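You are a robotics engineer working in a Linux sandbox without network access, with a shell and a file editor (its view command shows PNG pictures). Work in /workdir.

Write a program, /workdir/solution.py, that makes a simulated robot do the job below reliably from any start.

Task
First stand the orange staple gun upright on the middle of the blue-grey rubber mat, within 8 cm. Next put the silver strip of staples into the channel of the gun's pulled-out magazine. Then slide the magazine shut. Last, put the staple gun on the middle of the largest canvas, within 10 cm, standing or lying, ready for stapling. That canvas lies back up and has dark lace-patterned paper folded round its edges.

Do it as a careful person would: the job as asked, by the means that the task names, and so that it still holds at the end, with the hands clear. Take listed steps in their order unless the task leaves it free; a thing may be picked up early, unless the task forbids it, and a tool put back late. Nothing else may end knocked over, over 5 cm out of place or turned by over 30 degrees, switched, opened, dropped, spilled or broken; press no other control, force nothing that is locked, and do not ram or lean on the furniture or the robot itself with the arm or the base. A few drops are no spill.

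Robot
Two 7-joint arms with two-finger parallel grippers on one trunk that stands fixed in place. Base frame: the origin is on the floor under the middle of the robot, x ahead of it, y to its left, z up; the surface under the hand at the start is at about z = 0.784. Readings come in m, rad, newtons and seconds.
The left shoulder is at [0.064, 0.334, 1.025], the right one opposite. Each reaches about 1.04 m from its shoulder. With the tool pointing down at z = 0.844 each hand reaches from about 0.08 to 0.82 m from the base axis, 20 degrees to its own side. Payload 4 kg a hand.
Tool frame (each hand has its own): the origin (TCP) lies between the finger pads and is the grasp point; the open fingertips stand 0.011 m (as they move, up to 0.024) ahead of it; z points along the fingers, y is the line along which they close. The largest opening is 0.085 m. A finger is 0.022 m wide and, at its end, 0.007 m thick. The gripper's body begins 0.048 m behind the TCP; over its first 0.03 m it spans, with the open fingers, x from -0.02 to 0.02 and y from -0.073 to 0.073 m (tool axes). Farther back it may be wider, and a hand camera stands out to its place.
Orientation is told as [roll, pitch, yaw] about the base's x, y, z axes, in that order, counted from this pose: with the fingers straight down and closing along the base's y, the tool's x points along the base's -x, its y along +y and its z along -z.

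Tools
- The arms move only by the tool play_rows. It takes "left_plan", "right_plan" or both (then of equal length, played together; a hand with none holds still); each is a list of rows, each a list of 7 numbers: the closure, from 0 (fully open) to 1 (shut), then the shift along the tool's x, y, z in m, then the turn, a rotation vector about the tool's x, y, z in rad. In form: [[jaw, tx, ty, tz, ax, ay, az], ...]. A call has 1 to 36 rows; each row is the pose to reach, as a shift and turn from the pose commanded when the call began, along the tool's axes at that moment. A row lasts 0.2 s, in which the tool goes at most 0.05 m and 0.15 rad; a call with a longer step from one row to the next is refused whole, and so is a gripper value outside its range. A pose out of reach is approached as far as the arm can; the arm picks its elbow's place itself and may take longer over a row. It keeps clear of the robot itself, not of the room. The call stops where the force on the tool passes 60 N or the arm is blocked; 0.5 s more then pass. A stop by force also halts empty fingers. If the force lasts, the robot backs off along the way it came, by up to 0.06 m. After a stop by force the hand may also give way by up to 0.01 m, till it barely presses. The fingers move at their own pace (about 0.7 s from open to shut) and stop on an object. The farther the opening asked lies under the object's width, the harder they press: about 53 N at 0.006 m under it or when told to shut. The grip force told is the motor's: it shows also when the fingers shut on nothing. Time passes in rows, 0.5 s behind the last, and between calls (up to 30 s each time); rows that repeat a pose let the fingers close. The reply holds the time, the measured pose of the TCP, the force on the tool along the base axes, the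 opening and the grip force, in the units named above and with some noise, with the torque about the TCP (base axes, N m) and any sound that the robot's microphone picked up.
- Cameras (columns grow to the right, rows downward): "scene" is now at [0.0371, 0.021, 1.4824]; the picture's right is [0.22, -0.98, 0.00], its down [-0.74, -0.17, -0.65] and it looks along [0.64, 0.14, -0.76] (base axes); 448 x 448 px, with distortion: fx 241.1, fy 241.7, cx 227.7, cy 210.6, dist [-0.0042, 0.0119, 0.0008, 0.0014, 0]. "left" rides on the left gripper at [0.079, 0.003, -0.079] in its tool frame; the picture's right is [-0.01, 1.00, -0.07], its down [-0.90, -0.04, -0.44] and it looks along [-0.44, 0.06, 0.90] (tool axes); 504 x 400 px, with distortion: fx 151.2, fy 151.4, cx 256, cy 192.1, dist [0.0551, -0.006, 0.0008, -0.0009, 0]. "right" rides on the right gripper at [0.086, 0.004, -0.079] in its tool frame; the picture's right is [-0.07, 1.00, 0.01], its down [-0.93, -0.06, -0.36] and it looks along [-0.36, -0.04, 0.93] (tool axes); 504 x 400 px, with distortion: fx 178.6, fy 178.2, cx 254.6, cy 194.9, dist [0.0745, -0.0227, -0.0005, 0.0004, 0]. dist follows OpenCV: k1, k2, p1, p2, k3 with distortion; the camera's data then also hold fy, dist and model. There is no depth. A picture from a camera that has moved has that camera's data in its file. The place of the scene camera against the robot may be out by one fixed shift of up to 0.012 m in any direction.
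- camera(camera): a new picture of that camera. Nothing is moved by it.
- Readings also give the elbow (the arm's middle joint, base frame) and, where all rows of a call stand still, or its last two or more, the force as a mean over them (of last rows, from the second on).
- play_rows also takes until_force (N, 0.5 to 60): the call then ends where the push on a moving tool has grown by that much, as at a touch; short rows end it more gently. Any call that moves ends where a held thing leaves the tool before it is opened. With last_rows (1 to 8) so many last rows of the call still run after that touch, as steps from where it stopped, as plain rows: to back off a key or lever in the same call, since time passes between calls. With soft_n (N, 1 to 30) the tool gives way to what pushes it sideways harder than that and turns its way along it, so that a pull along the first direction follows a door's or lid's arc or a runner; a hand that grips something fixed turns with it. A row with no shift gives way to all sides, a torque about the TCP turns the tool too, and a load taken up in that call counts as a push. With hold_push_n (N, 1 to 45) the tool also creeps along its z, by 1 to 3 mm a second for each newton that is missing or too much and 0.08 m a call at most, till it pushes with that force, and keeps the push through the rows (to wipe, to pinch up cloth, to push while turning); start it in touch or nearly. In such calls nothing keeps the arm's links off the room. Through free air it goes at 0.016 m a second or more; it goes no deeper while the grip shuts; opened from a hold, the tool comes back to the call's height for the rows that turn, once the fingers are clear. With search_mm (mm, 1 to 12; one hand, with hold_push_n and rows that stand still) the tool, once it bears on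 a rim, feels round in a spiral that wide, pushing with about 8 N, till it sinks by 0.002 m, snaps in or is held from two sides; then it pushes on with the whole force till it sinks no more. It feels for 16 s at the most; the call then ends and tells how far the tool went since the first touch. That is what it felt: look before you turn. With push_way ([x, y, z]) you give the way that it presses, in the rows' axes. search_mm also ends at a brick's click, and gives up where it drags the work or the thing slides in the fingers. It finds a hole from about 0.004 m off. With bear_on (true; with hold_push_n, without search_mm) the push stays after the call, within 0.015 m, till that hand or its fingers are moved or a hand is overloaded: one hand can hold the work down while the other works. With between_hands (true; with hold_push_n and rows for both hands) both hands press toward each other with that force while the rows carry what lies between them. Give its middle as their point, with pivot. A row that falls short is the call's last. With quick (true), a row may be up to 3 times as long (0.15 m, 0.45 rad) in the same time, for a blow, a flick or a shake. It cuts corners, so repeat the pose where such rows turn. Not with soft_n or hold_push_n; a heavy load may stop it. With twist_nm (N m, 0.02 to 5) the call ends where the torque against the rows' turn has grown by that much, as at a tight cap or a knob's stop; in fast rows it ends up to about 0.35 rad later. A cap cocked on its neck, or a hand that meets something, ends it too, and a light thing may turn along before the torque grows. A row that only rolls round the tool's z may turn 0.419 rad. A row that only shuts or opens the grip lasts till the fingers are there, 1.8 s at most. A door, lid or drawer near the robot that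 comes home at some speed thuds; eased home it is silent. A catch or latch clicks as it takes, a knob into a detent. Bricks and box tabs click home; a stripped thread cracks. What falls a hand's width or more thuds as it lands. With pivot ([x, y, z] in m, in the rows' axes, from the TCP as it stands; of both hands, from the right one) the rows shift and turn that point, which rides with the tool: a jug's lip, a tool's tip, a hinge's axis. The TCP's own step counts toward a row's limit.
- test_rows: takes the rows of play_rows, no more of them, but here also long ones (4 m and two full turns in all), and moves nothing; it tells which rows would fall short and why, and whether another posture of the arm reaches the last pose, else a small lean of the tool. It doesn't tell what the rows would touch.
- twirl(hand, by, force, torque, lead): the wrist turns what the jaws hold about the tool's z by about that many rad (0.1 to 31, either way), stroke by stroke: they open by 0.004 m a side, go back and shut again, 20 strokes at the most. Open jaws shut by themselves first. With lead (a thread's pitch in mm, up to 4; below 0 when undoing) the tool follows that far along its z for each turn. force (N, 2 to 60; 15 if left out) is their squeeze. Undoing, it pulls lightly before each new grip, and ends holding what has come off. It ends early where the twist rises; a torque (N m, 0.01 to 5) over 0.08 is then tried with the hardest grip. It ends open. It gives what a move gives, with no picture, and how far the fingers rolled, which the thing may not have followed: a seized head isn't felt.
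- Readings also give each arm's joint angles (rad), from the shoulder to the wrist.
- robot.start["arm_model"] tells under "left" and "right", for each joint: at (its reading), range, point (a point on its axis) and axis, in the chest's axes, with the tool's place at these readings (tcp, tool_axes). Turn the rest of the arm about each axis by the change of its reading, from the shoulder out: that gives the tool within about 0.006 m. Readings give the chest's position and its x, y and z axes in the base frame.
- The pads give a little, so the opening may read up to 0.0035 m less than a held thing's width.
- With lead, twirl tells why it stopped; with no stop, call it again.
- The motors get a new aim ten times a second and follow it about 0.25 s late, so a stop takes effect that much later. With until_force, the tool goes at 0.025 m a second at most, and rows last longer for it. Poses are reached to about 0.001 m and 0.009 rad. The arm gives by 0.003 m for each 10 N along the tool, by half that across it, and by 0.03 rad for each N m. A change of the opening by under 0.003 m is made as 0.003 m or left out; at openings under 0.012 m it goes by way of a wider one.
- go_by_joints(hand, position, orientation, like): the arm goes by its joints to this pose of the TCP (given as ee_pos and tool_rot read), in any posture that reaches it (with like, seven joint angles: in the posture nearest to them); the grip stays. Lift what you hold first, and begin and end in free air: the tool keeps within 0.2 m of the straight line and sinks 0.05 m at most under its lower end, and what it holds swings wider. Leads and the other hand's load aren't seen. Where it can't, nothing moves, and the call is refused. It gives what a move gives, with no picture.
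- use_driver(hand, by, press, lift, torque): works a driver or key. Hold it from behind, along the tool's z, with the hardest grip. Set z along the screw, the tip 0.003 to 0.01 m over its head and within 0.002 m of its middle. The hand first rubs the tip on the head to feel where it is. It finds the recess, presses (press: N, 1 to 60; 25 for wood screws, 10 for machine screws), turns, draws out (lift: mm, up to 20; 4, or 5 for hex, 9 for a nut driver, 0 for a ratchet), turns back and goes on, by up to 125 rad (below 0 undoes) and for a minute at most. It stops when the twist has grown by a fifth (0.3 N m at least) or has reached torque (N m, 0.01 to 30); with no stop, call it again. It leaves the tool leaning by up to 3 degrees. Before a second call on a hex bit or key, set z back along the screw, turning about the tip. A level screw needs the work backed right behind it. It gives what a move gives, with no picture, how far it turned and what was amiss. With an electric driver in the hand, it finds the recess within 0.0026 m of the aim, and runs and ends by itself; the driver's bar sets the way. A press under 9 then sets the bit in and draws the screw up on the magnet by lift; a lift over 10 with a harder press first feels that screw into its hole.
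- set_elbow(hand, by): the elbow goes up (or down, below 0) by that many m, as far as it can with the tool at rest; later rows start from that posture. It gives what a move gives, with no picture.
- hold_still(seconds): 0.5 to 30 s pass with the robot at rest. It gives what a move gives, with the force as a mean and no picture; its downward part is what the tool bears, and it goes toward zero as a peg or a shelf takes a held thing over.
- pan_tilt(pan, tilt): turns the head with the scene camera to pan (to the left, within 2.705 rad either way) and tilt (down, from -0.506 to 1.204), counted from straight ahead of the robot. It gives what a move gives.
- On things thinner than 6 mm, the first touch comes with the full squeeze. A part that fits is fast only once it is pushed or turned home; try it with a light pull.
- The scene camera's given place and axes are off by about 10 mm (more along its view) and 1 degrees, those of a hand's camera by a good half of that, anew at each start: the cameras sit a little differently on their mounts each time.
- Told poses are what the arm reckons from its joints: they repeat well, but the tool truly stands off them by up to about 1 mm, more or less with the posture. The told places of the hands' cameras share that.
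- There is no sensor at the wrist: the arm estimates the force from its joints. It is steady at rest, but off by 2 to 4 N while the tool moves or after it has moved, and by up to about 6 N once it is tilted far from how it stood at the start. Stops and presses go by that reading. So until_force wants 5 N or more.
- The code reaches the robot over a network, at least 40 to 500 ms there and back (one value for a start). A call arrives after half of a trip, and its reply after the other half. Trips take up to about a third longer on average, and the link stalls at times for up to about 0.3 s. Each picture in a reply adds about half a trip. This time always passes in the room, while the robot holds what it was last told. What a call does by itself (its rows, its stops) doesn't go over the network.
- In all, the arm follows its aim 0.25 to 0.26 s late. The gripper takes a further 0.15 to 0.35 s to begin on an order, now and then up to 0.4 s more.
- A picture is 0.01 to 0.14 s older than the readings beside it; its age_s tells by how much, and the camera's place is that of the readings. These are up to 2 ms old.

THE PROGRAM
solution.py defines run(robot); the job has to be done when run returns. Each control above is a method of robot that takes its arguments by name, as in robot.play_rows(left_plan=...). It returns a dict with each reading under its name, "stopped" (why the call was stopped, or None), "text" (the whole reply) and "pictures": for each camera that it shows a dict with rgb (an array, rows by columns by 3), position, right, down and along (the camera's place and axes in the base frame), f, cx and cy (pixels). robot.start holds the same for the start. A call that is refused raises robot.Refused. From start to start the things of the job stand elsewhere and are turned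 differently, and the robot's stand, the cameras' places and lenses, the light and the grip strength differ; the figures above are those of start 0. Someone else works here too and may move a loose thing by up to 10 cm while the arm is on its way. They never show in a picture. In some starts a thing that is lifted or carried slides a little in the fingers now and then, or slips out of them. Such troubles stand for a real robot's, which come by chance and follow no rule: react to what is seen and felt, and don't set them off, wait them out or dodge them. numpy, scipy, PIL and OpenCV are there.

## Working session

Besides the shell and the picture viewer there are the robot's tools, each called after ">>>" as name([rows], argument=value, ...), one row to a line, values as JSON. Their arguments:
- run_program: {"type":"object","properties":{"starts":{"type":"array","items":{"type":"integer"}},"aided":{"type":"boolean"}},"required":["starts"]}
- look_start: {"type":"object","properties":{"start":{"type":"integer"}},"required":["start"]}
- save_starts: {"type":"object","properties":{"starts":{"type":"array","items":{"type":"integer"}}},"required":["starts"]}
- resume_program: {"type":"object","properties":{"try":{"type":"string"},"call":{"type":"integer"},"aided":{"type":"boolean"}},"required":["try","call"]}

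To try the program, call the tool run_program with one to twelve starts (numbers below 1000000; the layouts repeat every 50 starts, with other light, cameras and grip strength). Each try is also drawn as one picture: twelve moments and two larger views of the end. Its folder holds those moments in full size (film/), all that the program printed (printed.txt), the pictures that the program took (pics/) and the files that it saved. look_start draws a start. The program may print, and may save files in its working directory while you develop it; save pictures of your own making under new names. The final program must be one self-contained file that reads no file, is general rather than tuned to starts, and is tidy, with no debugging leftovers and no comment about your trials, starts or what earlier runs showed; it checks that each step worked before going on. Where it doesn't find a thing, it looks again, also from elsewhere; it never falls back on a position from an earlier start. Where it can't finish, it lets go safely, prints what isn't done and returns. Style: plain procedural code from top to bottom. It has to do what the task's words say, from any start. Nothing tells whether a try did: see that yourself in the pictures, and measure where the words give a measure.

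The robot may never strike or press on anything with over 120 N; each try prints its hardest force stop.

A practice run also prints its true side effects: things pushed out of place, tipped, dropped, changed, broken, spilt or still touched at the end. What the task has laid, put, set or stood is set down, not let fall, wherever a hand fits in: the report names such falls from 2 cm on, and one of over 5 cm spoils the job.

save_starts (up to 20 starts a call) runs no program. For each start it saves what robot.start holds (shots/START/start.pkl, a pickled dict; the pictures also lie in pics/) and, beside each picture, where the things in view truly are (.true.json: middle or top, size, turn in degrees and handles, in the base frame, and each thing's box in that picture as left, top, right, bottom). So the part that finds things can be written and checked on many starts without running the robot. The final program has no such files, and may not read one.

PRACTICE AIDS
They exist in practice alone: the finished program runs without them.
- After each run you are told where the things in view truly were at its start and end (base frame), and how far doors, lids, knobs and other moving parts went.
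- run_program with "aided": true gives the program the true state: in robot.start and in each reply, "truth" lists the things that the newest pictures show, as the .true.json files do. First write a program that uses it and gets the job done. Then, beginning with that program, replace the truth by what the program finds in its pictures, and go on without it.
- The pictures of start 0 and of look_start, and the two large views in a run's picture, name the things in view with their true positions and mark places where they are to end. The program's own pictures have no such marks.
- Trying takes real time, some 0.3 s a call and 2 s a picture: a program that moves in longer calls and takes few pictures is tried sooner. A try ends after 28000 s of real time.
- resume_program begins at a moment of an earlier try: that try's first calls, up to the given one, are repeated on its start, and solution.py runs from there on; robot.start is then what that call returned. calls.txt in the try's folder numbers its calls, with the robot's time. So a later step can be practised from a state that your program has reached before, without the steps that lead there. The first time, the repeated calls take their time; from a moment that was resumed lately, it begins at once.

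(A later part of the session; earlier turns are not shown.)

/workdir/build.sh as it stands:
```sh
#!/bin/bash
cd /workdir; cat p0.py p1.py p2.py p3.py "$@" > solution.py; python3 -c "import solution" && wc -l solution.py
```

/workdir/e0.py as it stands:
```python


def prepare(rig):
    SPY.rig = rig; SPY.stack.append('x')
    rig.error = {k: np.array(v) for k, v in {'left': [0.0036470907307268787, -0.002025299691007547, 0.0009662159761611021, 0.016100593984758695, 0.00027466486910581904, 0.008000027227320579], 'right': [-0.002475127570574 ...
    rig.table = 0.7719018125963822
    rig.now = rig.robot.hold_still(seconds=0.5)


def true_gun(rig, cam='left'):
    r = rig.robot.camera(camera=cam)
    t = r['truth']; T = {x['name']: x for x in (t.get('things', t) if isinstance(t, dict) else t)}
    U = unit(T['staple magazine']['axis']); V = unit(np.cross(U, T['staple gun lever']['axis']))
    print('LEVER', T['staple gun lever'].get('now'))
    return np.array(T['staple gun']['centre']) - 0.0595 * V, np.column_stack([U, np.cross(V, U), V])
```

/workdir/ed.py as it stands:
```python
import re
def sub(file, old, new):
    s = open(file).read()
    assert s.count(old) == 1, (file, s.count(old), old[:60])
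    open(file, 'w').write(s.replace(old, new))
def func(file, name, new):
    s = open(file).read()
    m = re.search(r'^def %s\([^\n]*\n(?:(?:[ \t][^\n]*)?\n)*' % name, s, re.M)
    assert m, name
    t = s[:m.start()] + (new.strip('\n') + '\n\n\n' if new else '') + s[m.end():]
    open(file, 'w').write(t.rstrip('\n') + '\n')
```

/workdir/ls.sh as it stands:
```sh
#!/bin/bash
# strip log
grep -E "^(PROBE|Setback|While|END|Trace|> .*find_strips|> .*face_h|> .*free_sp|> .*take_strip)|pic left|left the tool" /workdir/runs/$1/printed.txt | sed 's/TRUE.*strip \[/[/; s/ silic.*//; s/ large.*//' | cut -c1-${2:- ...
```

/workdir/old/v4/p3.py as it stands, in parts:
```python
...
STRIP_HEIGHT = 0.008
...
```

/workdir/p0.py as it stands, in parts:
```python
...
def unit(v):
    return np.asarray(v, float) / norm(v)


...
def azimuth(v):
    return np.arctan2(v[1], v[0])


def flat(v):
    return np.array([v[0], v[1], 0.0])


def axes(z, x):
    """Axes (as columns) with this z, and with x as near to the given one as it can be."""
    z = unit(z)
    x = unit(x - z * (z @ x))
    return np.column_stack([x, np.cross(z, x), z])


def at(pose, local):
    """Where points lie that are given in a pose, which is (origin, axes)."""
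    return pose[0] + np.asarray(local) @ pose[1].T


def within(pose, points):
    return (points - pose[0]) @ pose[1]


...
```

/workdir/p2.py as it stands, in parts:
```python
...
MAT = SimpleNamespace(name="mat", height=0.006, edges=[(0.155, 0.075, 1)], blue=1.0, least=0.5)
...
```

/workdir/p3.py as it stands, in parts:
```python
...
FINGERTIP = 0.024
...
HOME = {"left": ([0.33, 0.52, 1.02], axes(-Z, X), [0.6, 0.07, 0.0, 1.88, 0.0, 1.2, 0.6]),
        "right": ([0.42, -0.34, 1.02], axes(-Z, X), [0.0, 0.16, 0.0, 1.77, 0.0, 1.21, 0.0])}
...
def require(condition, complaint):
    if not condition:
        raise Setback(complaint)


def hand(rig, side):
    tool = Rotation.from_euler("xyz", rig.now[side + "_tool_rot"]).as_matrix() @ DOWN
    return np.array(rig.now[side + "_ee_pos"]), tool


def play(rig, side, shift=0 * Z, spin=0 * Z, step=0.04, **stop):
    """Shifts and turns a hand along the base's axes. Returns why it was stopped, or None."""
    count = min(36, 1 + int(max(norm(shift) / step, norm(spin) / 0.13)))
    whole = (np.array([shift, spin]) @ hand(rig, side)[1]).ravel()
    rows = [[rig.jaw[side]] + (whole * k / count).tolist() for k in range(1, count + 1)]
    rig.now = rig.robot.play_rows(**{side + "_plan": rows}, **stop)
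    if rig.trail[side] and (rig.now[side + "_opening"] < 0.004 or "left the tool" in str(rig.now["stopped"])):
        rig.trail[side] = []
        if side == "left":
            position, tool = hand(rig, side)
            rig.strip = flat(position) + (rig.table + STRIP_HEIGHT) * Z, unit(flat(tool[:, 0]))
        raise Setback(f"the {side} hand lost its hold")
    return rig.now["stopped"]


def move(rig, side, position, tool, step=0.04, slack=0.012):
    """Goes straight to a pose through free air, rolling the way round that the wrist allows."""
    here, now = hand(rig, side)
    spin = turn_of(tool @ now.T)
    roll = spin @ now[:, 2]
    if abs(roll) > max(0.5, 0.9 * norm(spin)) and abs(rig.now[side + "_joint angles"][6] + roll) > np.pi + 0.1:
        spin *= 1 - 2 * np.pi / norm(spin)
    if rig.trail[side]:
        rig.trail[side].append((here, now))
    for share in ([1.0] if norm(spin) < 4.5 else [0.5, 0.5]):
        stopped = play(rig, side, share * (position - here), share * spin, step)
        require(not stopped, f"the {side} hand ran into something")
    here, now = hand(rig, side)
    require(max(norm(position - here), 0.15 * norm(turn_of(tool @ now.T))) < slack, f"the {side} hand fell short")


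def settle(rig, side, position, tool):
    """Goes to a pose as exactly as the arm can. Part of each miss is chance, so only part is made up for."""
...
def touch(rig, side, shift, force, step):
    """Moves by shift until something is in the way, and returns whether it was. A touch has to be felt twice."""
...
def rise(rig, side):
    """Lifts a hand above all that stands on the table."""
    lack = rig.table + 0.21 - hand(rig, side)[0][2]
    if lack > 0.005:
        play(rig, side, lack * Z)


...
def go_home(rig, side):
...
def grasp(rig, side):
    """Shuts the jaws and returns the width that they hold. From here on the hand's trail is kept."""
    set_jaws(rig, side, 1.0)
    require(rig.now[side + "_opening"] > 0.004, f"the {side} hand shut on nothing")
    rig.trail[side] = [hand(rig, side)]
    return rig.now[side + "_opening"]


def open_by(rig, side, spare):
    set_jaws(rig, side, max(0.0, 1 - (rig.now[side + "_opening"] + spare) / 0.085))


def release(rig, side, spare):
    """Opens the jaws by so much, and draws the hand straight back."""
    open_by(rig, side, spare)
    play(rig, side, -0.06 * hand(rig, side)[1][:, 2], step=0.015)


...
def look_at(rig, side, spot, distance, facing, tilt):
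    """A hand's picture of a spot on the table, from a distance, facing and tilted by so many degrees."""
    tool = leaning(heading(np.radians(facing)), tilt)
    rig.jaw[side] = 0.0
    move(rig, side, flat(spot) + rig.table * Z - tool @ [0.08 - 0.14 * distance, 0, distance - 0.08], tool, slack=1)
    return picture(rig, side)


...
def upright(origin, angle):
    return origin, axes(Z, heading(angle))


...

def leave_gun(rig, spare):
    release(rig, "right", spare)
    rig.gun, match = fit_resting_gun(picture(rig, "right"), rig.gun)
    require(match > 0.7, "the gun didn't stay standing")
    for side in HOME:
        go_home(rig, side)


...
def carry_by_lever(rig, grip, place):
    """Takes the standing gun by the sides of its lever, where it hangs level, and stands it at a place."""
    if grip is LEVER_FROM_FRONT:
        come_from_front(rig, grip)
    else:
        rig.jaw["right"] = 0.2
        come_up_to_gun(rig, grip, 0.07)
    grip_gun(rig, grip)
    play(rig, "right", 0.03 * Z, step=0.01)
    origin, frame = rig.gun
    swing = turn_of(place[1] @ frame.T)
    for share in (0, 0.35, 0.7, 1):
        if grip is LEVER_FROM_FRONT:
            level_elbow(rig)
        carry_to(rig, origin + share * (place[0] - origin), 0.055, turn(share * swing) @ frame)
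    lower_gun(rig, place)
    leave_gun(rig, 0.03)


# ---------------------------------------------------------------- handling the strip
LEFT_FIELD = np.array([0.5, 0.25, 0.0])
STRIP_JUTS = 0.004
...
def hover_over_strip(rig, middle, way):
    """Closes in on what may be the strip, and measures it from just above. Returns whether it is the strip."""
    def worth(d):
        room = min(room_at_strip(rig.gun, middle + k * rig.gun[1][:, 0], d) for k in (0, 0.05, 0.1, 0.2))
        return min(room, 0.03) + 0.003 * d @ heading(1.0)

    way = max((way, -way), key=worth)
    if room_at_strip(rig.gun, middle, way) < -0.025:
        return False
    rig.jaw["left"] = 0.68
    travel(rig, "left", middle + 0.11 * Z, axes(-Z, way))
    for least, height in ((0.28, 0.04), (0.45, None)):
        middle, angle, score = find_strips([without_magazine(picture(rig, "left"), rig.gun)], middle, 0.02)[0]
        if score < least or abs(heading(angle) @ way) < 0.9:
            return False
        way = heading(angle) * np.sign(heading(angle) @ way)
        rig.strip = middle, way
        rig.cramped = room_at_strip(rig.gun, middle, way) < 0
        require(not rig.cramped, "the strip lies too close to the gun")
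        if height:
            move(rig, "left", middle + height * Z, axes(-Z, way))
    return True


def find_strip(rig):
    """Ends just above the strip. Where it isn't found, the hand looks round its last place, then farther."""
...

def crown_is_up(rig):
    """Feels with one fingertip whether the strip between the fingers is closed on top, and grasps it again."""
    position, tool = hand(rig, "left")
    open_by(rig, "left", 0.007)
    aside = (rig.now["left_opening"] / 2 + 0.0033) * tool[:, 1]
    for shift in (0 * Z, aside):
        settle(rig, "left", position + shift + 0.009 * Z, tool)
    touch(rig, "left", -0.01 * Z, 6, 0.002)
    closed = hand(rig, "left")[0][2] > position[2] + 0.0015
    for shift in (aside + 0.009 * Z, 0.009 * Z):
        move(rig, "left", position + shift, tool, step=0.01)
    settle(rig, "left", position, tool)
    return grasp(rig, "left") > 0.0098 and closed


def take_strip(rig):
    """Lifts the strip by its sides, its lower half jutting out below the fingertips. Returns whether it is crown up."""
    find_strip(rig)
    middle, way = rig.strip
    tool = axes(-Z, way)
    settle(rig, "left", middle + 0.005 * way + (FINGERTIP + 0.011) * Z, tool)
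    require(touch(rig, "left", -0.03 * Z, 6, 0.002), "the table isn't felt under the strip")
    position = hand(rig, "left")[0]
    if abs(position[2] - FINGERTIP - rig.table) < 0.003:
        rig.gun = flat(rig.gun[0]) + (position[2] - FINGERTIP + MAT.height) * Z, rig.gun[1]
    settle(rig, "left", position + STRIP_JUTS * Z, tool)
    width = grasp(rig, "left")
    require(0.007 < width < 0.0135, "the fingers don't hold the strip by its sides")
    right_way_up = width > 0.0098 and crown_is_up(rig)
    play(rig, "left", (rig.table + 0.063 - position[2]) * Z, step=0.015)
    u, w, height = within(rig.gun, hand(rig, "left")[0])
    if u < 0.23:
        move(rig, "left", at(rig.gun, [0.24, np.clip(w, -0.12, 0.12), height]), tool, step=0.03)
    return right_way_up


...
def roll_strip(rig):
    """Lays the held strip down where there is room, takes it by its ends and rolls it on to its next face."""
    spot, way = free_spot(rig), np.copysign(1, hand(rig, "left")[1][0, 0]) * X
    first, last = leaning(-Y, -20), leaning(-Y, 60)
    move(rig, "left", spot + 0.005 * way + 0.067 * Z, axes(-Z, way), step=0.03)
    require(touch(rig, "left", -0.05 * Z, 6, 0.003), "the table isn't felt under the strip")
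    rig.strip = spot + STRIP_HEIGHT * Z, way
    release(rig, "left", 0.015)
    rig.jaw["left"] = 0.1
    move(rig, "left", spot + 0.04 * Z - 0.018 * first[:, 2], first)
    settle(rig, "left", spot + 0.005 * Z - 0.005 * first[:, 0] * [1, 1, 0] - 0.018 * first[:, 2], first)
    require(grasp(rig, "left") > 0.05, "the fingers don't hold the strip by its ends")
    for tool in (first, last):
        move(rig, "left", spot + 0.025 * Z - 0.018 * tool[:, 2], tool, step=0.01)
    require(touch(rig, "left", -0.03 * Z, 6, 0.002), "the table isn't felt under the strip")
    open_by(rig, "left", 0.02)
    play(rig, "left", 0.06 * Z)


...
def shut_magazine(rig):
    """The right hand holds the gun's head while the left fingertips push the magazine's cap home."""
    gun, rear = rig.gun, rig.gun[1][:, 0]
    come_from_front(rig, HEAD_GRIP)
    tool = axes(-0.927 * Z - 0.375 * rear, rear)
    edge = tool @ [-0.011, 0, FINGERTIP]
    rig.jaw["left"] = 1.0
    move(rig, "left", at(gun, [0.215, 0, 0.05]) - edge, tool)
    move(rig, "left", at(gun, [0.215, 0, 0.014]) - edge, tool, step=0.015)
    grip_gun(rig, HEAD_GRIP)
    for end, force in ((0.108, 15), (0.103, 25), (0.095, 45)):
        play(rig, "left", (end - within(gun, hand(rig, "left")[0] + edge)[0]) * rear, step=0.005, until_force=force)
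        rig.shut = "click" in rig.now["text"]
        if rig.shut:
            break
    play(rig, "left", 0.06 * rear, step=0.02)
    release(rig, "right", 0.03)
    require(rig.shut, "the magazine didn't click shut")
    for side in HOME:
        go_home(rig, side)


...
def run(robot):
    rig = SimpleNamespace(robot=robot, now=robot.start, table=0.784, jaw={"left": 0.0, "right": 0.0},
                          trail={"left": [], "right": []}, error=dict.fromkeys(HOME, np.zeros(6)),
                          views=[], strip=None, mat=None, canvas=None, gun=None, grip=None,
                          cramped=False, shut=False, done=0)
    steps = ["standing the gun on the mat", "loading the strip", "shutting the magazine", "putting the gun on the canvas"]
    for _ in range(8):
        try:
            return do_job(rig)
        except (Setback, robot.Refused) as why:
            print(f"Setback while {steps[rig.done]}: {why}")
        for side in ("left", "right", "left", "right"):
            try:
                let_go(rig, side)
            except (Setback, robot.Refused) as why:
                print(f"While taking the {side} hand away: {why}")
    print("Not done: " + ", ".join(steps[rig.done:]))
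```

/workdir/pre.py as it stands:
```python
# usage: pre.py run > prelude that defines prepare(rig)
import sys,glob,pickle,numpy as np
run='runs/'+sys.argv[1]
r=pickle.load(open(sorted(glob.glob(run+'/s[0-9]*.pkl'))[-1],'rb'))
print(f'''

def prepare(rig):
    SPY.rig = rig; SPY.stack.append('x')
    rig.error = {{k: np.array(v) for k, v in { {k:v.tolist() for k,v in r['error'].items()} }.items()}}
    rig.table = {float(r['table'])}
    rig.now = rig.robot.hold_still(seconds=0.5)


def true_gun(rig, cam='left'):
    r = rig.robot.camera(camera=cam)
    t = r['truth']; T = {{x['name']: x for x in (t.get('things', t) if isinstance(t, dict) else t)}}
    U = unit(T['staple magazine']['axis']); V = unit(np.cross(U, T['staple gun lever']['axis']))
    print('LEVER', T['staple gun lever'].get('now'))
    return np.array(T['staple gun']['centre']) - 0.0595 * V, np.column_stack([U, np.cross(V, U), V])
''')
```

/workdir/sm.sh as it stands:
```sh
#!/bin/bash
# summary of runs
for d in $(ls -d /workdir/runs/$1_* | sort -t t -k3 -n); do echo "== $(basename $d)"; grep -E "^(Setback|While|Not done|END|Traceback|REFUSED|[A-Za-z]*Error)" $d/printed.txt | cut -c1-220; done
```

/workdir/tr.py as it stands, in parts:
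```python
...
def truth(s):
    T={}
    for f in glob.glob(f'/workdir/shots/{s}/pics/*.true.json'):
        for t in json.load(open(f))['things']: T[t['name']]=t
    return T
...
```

>>> save_starts(starts=[50,101,152,203,254,305,356,407,458,509,1010,2011,3012,4013,5014,60015,70016,80017,900018,999019])

```text
shots/50: start.pkl, pics/000_scene.true.json, pics/000_right.true.json, pics/000_left.true.json
shots/101: start.pkl, pics/000_scene.true.json, pics/000_right.true.json, pics/000_left.true.json
shots/152: start.pkl, pics/000_scene.true.json, pics/000_right.true.json, pics/000_left.true.json
shots/203: start.pkl, pics/000_scene.true.json, pics/000_right.true.json, pics/000_left.true.json
shots/254: start.pkl, pics/000_scene.true.json, pics/000_right.true.json, pics/000_left.true.json
shots/305: start.pkl, pics/000_scene.true.json, pics/000_right.true.json, pics/000_left.true.json
shots/356: start.pkl, pics/000_scene.true.json, pics/000_right.true.json, pics/000_left.true.json
shots/407: start.pkl, pics/000_scene.true.json, pics/000_right.true.json, pics/000_left.true.json
shots/458: start.pkl, pics/000_scene.true.json, pics/000_right.true.json, pics/000_left.true.json
shots/509: start.pkl, pics/000_scene.true.json, pics/000_right.true.json, pics/000_left.true.json
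shots/1010: start.pkl, pics/000_scene.true.json, pics/000_right.true.json, pics/000_left.true.json
shots/2011: start.pkl, pics/000_scene.true.json, pics/000_right.true.json, pics/000_left.true.json
shots/3012: start.pkl, pics/000_scene.true.json, pics/000_right.true.json, pics/000_left.true.json
shots/4013: start.pkl, pics/000_scene.true.json, pics/000_right.true.json, pics/000_left.true.json
shots/5014: start.pkl, pics/000_scene.true.json, pics/000_right.true.json, pics/000_left.true.json
shots/60015: start.pkl, pics/000_scene.true.json, pics/000_right.true.json, pics/000_left.true.json
shots/70016: start.pkl, pics/000_scene.true.json, pics/000_right.true.json, pics/000_left.true.json
shots/80017: start.pkl, pics/000_scene.true.json, pics/000_right.true.json, pics/000_left.true.json
shots/900018: start.pkl, pics/000_scene.true.json, pics/000_right.true.json, pics/000_left.true.json
shots/999019: start.pkl, pics/000_scene.true.json, pics/000_right.true.json, pics/000_left.true.json
```

```bash
cd /workdir && cat tr.py; cat > t43.py <<'E'
import os,tr
for s in sorted(map(int,os.listdir('shots'))):
    if s<50: continue
    o=''
    for k in (s%50,s):
        T=tr.truth(k)
        for n in ('strip of staples','staple gun','silicone iron rest','large canvas'):
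            x=T.get(n)
            o+=' %s%s/%s'%(x['centre'][:2],x['yaw'],x.get('tilt')) if x else ' -'
        o+=' |'
    print(s,o, T['strip of staples'].get('size') if 'strip of staples' in T else '', T['staple gun'].get('size'))
E
python3 t43.py
```

```text
import json,glob
def truth(s):
    T={}
    for f in glob.glob(f'/workdir/shots/{s}/pics/*.true.json'):
        for t in json.load(open(f))['things']: T[t['name']]=t
    return T
if __name__=='__main__':
  import numpy as np
  for s in range(40):
    T=truth(s)
    g=T['staple gun'];m=T['staple magazine'];l=T['staple gun lever'];st=T['strip of staples'];c=T['large canvas'];r=T['silicone iron rest']
    print(s,'G',g['centre'],g['size'],g['tilt'],'mag',round(np.degrees(np.arctan2(m['axis'][1],m['axis'][0]))),m['now'],'lev',l['axis'][2],'| S',st['centre'],st['size'][1],st['yaw'],st['tilt'],'| M',r['centre'][:2],r['yaw'],'| C',c['centre'][:2],c['yaw'],c['size'][0])
50  [0.337, 0.401]62.0/0 [0.549, -0.161]-153.0/90 [0.451, 0.163]-80.0/0 [0.913, 0.179]-82.0/0 | [0.337, 0.401]62.0/0 [0.549, -0.161]-153.0/90 [0.451, 0.163]-80.0/0 [0.913, 0.179]-82.0/0 | [0.011, 0.06, 0.008] [0.028, 0.19, 0.118]
101  [0.652, 0.203]-178.0/0 [0.515, -0.257]162.0/92 [0.398, -0.001]-98.0/0 [0.91, 0.03]86.0/0 | [0.652, 0.203]-178.0/0 [0.515, -0.257]162.0/92 [0.398, -0.001]-98.0/0 [0.91, 0.03]86.0/0 | [0.011, 0.06, 0.008] [0.028, 0.19, 0.118]
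152  [0.466, 0.299]-24.0/0 [0.522, -0.202]166.0/92 [0.438, 0.076]139.0/0 [0.936, 0.154]177.0/0 | [0.466, 0.299]-24.0/0 [0.523, -0.202]166.0/92 [0.438, 0.076]139.0/0 [0.936, 0.154]177.0/0 | [0.011, 0.06, 0.008] [0.028, 0.19, 0.118]
203  [0.32, 0.171]-49.0/0 [0.504, -0.235]163.0/94 [0.414, -0.015]-6.0/0 [0.748, -0.145]7.0/0 | [0.32, 0.171]-49.0/0 [0.504, -0.236]161.0/94 [0.414, -0.015]-6.0/0 [0.748, -0.145]7.0/0 | [0.011, 0.06, 0.008] [0.028, 0.19, 0.118]
254  [0.472, 0.324]43.0/0 [0.508, -0.285]165.0/92 [0.353, -0.088]101.0/0 [0.833, 0.012]-63.0/0 | [0.472, 0.324]43.0/0 [0.508, -0.284]165.0/92 [0.353, -0.088]101.0/0 [0.833, 0.012]-63.0/0 | [0.011, 0.06, 0.008] [0.028, 0.19, 0.118]
305  [0.466, 0.155]171.0/0 [0.54, -0.257]163.0/92 [0.397, -0.047]103.0/0 [0.982, 0.049]93.0/0 | [0.466, 0.155]171.0/0 [0.54, -0.257]163.0/92 [0.397, -0.047]103.0/0 [0.982, 0.049]93.0/0 | [0.011, 0.06, 0.008] [0.028, 0.19, 0.118]
356  [0.343, 0.308]14.0/0 [0.579, -0.359]166.0/92 [0.531, -0.123]80.0/0 [0.935, -0.032]-169.0/0 | [0.343, 0.308]14.0/0 [0.579, -0.359]166.0/92 [0.531, -0.123]80.0/0 [0.935, -0.032]-169.0/0 | [0.011, 0.06, 0.008] [0.028, 0.19, 0.118]
407  [0.366, 0.399]85.0/0 [0.517, -0.197]-160.0/90 [0.476, 0.124]42.0/0 [0.875, 0.018]91.0/0 | [0.366, 0.399]85.0/0 [0.517, -0.197]-160.0/90 [0.476, 0.124]42.0/0 [0.875, 0.018]91.0/0 | [0.011, 0.06, 0.008] [0.028, 0.19, 0.118]
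458  [0.281, 0.372]-73.0/0 [0.54, -0.174]-157.0/90 [0.39, 0.089]-7.0/0 [0.89, 0.125]-172.0/0 | [0.281, 0.372]-73.0/0 [0.541, -0.174]-157.0/90 [0.39, 0.089]-7.0/0 [0.89, 0.125]-172.0/0 | [0.011, 0.06, 0.008] [0.028, 0.19, 0.118]
509  [0.334, 0.264]-86.0/0 [0.493, -0.271]158.0/92 [0.468, 0.03]9.0/0 [0.784, -0.127]177.0/0 | [0.334, 0.264]-86.0/0 [0.493, -0.271]158.0/92 [0.468, 0.03]9.0/0 [0.784, -0.127]177.0/0 | [0.011, 0.06, 0.008] [0.028, 0.19, 0.118]
1010  [0.282, 0.249]-171.0/0 [0.544, -0.19]-154.0/90 [0.347, -0.011]12.0/0 [0.832, 0.109]-65.0/0 | [0.282, 0.249]-171.0/0 [0.545, -0.19]-154.0/90 [0.347, -0.011]12.0/0 [0.832, 0.109]-65.0/0 | [0.011, 0.06, 0.008] [0.028, 0.19, 0.118]
2011  [0.281, 0.117]-19.0/0 [0.468, -0.327]-164.0/90 [0.456, -0.032]83.0/0 [0.934, -0.033]-99.0/0 | [0.281, 0.118]-19.0/0 [0.468, -0.327]-164.0/90 [0.456, -0.032]83.0/0 [0.934, -0.033]-98.0/0 | [0.011, 0.06, 0.008] [0.028, 0.19, 0.118]
3012  [0.467, 0.326]-131.0/0 [0.492, -0.3]-166.0/90 [0.409, 0.108]73.0/0 [0.849, -0.058]-116.0/0 | [0.467, 0.325]-131.0/0 [0.492, -0.3]-166.0/90 [0.409, 0.108]73.0/0 [0.849, -0.058]-116.0/0 | [0.011, 0.06, 0.008] [0.028, 0.19, 0.118]
4013  [0.361, 0.324]125.0/0 [0.567, -0.165]-155.0/90 [0.46, 0.19]-86.0/0 [0.814, 0.085]-78.0/0 | [0.361, 0.324]125.0/0 [0.567, -0.165]-155.0/90 [0.46, 0.19]-86.0/0 [0.814, 0.085]-78.0/0 | [0.011, 0.06, 0.008] [0.028, 0.19, 0.118]
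5014  [0.475, 0.16]-26.0/0 [0.525, -0.284]-162.0/90 [0.349, -0.02]-177.0/0 [0.903, -0.057]84.0/0 | [0.475, 0.16]-26.0/0 [0.525, -0.284]-162.0/90 [0.349, -0.02]-177.0/0 [0.903, -0.057]84.0/0 | [0.011, 0.06, 0.008] [0.028, 0.19, 0.118]
60015  [0.423, 0.318]-80.0/0 [0.493, -0.234]-159.0/90 [0.406, 0.082]-75.0/0 [0.797, -0.016]-12.0/0 | [0.423, 0.318]-80.0/0 [0.494, -0.234]-159.0/90 [0.406, 0.082]-75.0/0 [0.797, -0.016]-12.0/0 | [0.011, 0.06, 0.008] [0.028, 0.19, 0.118]
70016  [0.458, 0.445]77.0/0 [0.534, -0.229]-162.0/90 [0.377, 0.171]17.0/0 [0.819, -0.072]90.0/0 | [0.458, 0.445]77.0/0 [0.534, -0.229]-162.0/90 [0.377, 0.171]17.0/0 [0.819, -0.072]90.0/0 | [0.011, 0.06, 0.008] [0.028, 0.19, 0.118]
80017  [0.679, 0.245]94.0/0 [0.526, -0.246]164.0/92 [0.375, 0.029]32.0/0 [0.847, -0.08]177.0/0 | [0.679, 0.245]94.0/0 [0.526, -0.246]164.0/92 [0.375, 0.029]32.0/0 [0.847, -0.08]177.0/0 | [0.011, 0.06, 0.008] [0.028, 0.19, 0.118]
900018  [0.331, 0.314]-95.0/0 [0.52, -0.249]-163.0/90 [0.368, -0.038]-5.0/0 [0.765, 0.078]94.0/0 | [0.331, 0.314]-95.0/0 [0.52, -0.249]-163.0/90 [0.368, -0.038]-5.0/0 [0.765, 0.078]94.0/0 | [0.011, 0.06, 0.008] [0.028, 0.19, 0.118]
999019  [0.303, 0.129]-153.0/0 [0.487, -0.215]-180.0/92 [0.456, 0.072]-14.0/0 [0.795, 0.039]76.0/0 | [0.303, 0.129]-153.0/0 [0.477, -0.217]165.0/92 [0.456, 0.072]-14.0/0 [0.795, 0.039]76.0/0 | [0.011, 0.06, 0.008] [0.028, 0.19, 0.118]
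```

```bash
cd /workdir && python3 - <<'E'
from ed import *
sub('p3.py','''    roll = spin @ now[:, 2]
''','''    roll = spin @ now[:, 2] * (1 if side == "left" else -1)
''')
func('p3.py','leave_gun','''
def leave_gun(rig, spare):
    release(rig, "right", spare)
    for side in HOME:
        go_home(rig, side)
''')
sub('p3.py','''    release(rig, "right", 0.03)
    require(rig.shut, "the magazine didn't click shut")
    for side in HOME:
        go_home(rig, side)
''','''    leave_gun(rig, 0.03)
    require(rig.shut, "the magazine didn't click shut")
''')
func('p3.py','crown_is_up','''
def grasp_strip(rig):
    """Grasps the strip by its sides, with its lower half jutting out below the fingertips. Returns its width."""
    find_strip(rig)
    middle, way = rig.strip
    tool = axes(-Z, way)
    settle(rig, "left", middle + 0.005 * way + (FINGERTIP + 0.011) * Z, tool)
    require(touch(rig, "left", -0.03 * Z, 6, 0.002), "the table isn't felt under the strip")
    position = hand(rig, "left")[0]
    if abs(position[2] - FINGERTIP - rig.table) < 0.003:
        rig.gun = flat(rig.gun[0]) + (position[2] - FINGERTIP + MAT.height) * Z, rig.gun[1]
    settle(rig, "left", position + STRIP_JUTS * Z, tool)
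    width = grasp(rig, "left")
    require(0.007 < width < 0.0135, "the fingers don't hold the strip by its sides")
    return width


def crown_is_up(rig):
    """Lets go of the lying strip and feels with one fingertip whether it is closed on top."""
    position, tool = hand(rig, "left")
    open_by(rig, "left", 0.007)
    move(rig, "left", position + 0.009 * Z, tool, step=0.01)
    settle(rig, "left", position + (rig.now["left_opening"] / 2 + 0.0033) * tool[:, 1] + 0.009 * Z, tool)
    touch(rig, "left", -0.01 * Z, 6, 0.001)
    return hand(rig, "left")[0][2] > position[2] + 0.0015
''')
func('p3.py','take_strip','''
def take_strip(rig):
    """Lifts the strip and takes it clear of the gun. Returns whether its crown is up."""
    right_way_up = grasp_strip(rig) > 0.0098
    if right_way_up and rig.face_in_doubt:
        closed = crown_is_up(rig)
        right_way_up = grasp_strip(rig) > 0.0098 and closed
    position, tool = hand(rig, "left")
    play(rig, "left", (rig.table + 0.067 - position[2]) * Z, step=0.015)
    u, w, height = within(rig.gun, hand(rig, "left")[0])
    if u < 0.23:
        move(rig, "left", at(rig.gun, [0.24, np.clip(w, -0.12, 0.12), height]), tool, step=0.03)
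    return right_way_up
''')
sub('p3.py','''            move(rig, "left", middle + height * Z, axes(-Z, way))
    return True''','''            move(rig, "left", middle + height * Z, axes(-Z, way))
    rig.face_in_doubt |= score < 0.9
    return True''')
sub('p3.py','''unit(flat(tool[:, 0]))
''','''unit(flat(tool[:, 0]))
            rig.face_in_doubt = True
''')
sub('p3.py','''    rig.strip = spot + STRIP_HEIGHT * Z, way
''','''    rig.strip, rig.face_in_doubt = (spot + STRIP_HEIGHT * Z, way), True
''')
sub('p3.py','cramped=False,','face_in_doubt=False, cramped=False,')
E
cat > e7.py <<'E'

_job = do_job
def do_job(rig):
    if not rig.views:
        prepare(rig)
        rig.gun = true_gun(rig); rig.gun = upright(rig.gun[0], azimuth(rig.gun[1][:, 0]))
        p, t = hand(rig, 'left'); rig.strip = flat(p) + (rig.table + 0.008) * Z, unit(flat(t[:, 0])); rig.face_in_doubt = True
        rig.jaw['left'] = 1 - rig.now['left_opening'] / 0.086
        rise(rig, 'left')
        rig.views = [look_at(rig, 'left', s, 0.33, a, 5) for s, a in ((LEFT_FIELD, 0), (LEFT_FIELD, -80), ((0.45, 0.05), -80))]
        go_home(rig, 'left')
    _job(rig)
E
./build.sh dbg.py e0.py e7.py
```

```text
1294 solution.py
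```

>>> resume_program(try="029_start33", call=116, aided=true)

```text
start 33: the program ran to its end; ended at 538 s after 218 calls; force stops 0; side effects: none; picture: runs/032_start33/film.png
truly, at the start (base frame, m): staple gun middle [0.568, -0.234, 0.786], turned 170.0 degrees; iron rest top [0.475, 0.029, 0.777], turned 79.0 degrees; strip of staples middle [0.406, 0.215, 0.775], turned -14.0 degrees; staple channel top [0.499, -0.094, 0.789], turned 170.0 degrees; staple magazine middle [0.502, -0.077, 0.789], slid to 0.0949 (shut 0.0, open 0.095); large canvas middle [0.933, 0.084, 0.78], turned 105.0 degrees; staple gun lever middle [0.644, -0.221, 0.784], turned to -0.0 degrees (shut 0.0, open 27.0); silicone iron rest middle [0.475, 0.029, 0.774], turned 79.0 degrees
truly, at the end (base frame, m): staple gun middle [0.922, 0.084, 0.832], turned -39.0 degrees; iron rest top [0.475, 0.029, 0.777], turned 79.0 degrees; strip of staples middle [16.517, -29.479, -100.005], turned -10.0 degrees; staple channel top [0.954, 0.124, 0.776], turned -39.0 degrees; staple magazine middle [0.965, 0.137, 0.78], slid to 0.0 (shut 0.0, open 0.095); large canvas middle [0.933, 0.084, 0.78], turned 105.0 degrees; staple box middle [0.541, 0.573, 0.781], turned -66.0 degrees; staple lifter middle [0.61, 0.485, 0.782], turned 10.0 degrees; pine offcut middle [0.487, 0.711, 0.781], turned -32.0 degrees; silicone iron rest middle [0.475, 0.029, 0.774], turned 79.0 degrees
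truly, parts that move: staple magazine slides from 0 (shut) to 95 (open) mm: 94.9 at the start, -0 to 94.9 on the way, 0 at the end; staple gun lever turns from 0 (shut) to 27 (open) degrees: -0 at the start, -0 to -0 on the way, -0 at the end
```

```bash
cd /workdir && ./sm.sh 031; ./ls.sh 031_start33 140 | uniq -f1; grep -E "place_on_mat|come_up_to_gun/|crown" runs/031_start33/printed.txt
```

```text
ls: cannot access '/workdir/runs/031_*': No such file or directory
grep: /workdir/runs/031_start33/printed.txt: No such file or directory
grep: runs/031_start33/printed.txt: No such file or directory
```

```bash
cd /workdir && ./sm.sh 032; ./ls.sh 032_start33 140 | uniq -f1; grep -E "place_on_mat|come_up_to_gun/|crown" runs/032_start33/printed.txt; python3 pre.py 024_start5 > e0.py;  ./build.sh dbg.py e0.py e7.py
```

```text
== 032_start33
Setback while loading the strip: the strip lies too close to the gun
END t 537.5 calls 218
   2 pic left [0.445, 0.205, 0.775] 11.0/0
> hover_over_strip/find_strips (([0.4245 0.2242 0.7799] 0.2443 0.1728)) 2.4s
   33 pic left [0.445, 0.205, 0.775] 11.0/0
> find_strip/find_strips (([0.4441 0.2046 0.7799] 1.7453 0.8814) ([0.4753 0.1866 0.7799] 0.2094 0.2170) ([0.5293 0.1038 0.7799] 3.0020 0.202
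   43 pic left [0.445, 0.205, 0.775] 11.0/0
> hover_over_strip/find_strips (([0.4449 0.2046 0.7799] 1.7453 1.0496)) 2.3s
Setback while loading the strip: the strip lies too close to the gun
   74 pic left [0.445, 0.205, 0.775] 11.0/0
> hover_over_strip/find_strips (([0.4441 0.2078 0.7799] 1.7453 0.7928)) 2.3s
   85 pic left [0.387, 0.168, 0.775] 4.0/0
> hover_over_strip/find_strips (([0.4393 0.1886 0.7799] 1.7104 0.0646)) 2.2s
   89 pic left [0.387, 0.168, 0.775] 4.0/0
> find_strip/find_strips (([0.3865 0.167  0.7799] 1.6057 0.2660) ([0.5677 0.3146 0.7799] 1.8151 0.2521) ([0.5593 0.0962 0.7799] 3.0718 0.217
   99 pic left [0.387, 0.168, 0.775] 4.0/0
> hover_over_strip/find_strips (([0.3865 0.167  0.7799] 1.6057 0.7346)) 2.3s
   102 pic left [0.387, 0.168, 0.775] 4.0/0
> hover_over_strip/find_strips (([0.3865 0.175  0.7799] 1.6406 0.8563)) 2.3s
> take_strip/find_strip None 11.0s
> take_strip/crown_is_up True 0.0s
   129 pic left [0.389, 0.168, 0.775] 4.0/0
> hover_over_strip/find_strips (([0.3889 0.1702 0.7799] 1.6406 0.7718)) 2.4s
   132 pic left [0.389, 0.168, 0.775] 4.0/0
> hover_over_strip/find_strips (([0.3889 0.1694 0.7799] 1.6406 0.7291)) 2.4s
> take_strip/find_strip None 4.8s
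> do_job/take_strip True 15.9s
   148 pic left [0.497, 0.167, 0.816] -10.0/0
   161 pic left [0.498, 0.167, 0.784] -10.0/0
END t 537.5 calls 218
> do_job/place_on_mat ([0.474  0.022  0.7779] rpy[ 0.  0. 80.]) 0.2s
> come_up_to_gun/fit_resting_gun (([0.4757 0.008  0.7758] rpy[-0.6 -0.4 88.8]) 0.9116) 0.0s
> take_strip/crown_is_up True 0.0s
> come_up_to_gun/fit_resting_gun (([0.4718 0.0197 0.778 ] rpy[ 0.   0.1 80.9]) 0.9508) 0.0s
> come_up_to_gun/fit_resting_gun (([0.4725 0.0202 0.7778] rpy[-0.4 -0.3 81.4]) 0.9264) 0.0s
1294 solution.py
```

>>> resume_program(try="024_start5", call=128, aided=true)

```text
start 5: the program ran to its end; ended at 1580 s after 707 calls; force stops 0; side effects: none; picture: runs/033_start5/film.png
truly, at the start (base frame, m): staple gun middle [0.54, -0.257, 0.804], turned 163.0 degrees; iron rest top [0.397, -0.047, 0.795], turned 103.0 degrees; strip of staples middle [0.466, 0.155, 0.793], turned 171.0 degrees; staple channel top [0.488, -0.11, 0.807], turned 163.0 degrees; staple magazine middle [0.493, -0.093, 0.807], slid to 0.0949 (shut 0.0, open 0.095); large canvas middle [0.982, 0.049, 0.798], turned 93.0 degrees; staple gun lever middle [0.617, -0.254, 0.802], turned to -0.0 degrees (shut 0.0, open 27.0); silicone iron rest middle [0.397, -0.047, 0.792], turned 103.0 degrees
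truly, at the end (base frame, m): staple gun middle [0.393, -0.037, 0.854], turned 0.0 degrees; iron rest top [0.397, -0.047, 0.795], turned 103.0 degrees; strip of staples middle [0.541, 0.249, 0.793], turned 90.0 degrees; staple channel top [0.393, 0.1, 0.798], turned 0.0 degrees; staple magazine middle [0.393, 0.117, 0.803], slid to 0.0862 (shut 0.0, open 0.095); large canvas middle [0.982, 0.049, 0.798], turned 93.0 degrees; staple gun lever middle [0.393, -0.031, 0.931], turned to -0.0 degrees (shut 0.0, open 27.0); staple box middle [0.61, 0.555, 0.799], turned -112.0 degrees; staple lifter middle [0.664, 0.456, 0.8], turned -10.0 degrees; silicone iron rest middle [0.397, -0.047, 0.792], turned 103.0 degrees; pine offcut middle [0.581, 0.712, 0.799], turned -26.0 degrees
truly, parts that move: staple magazine slides from 0 (shut) to 95 (open) mm: 94.9 at the start, 86.2 to 94.9 on the way, 86.2 at the end; staple gun lever turns from 0 (shut) to 27 (open) degrees: -0 at the start, -0 to -0 on the way, -0 at the end
```

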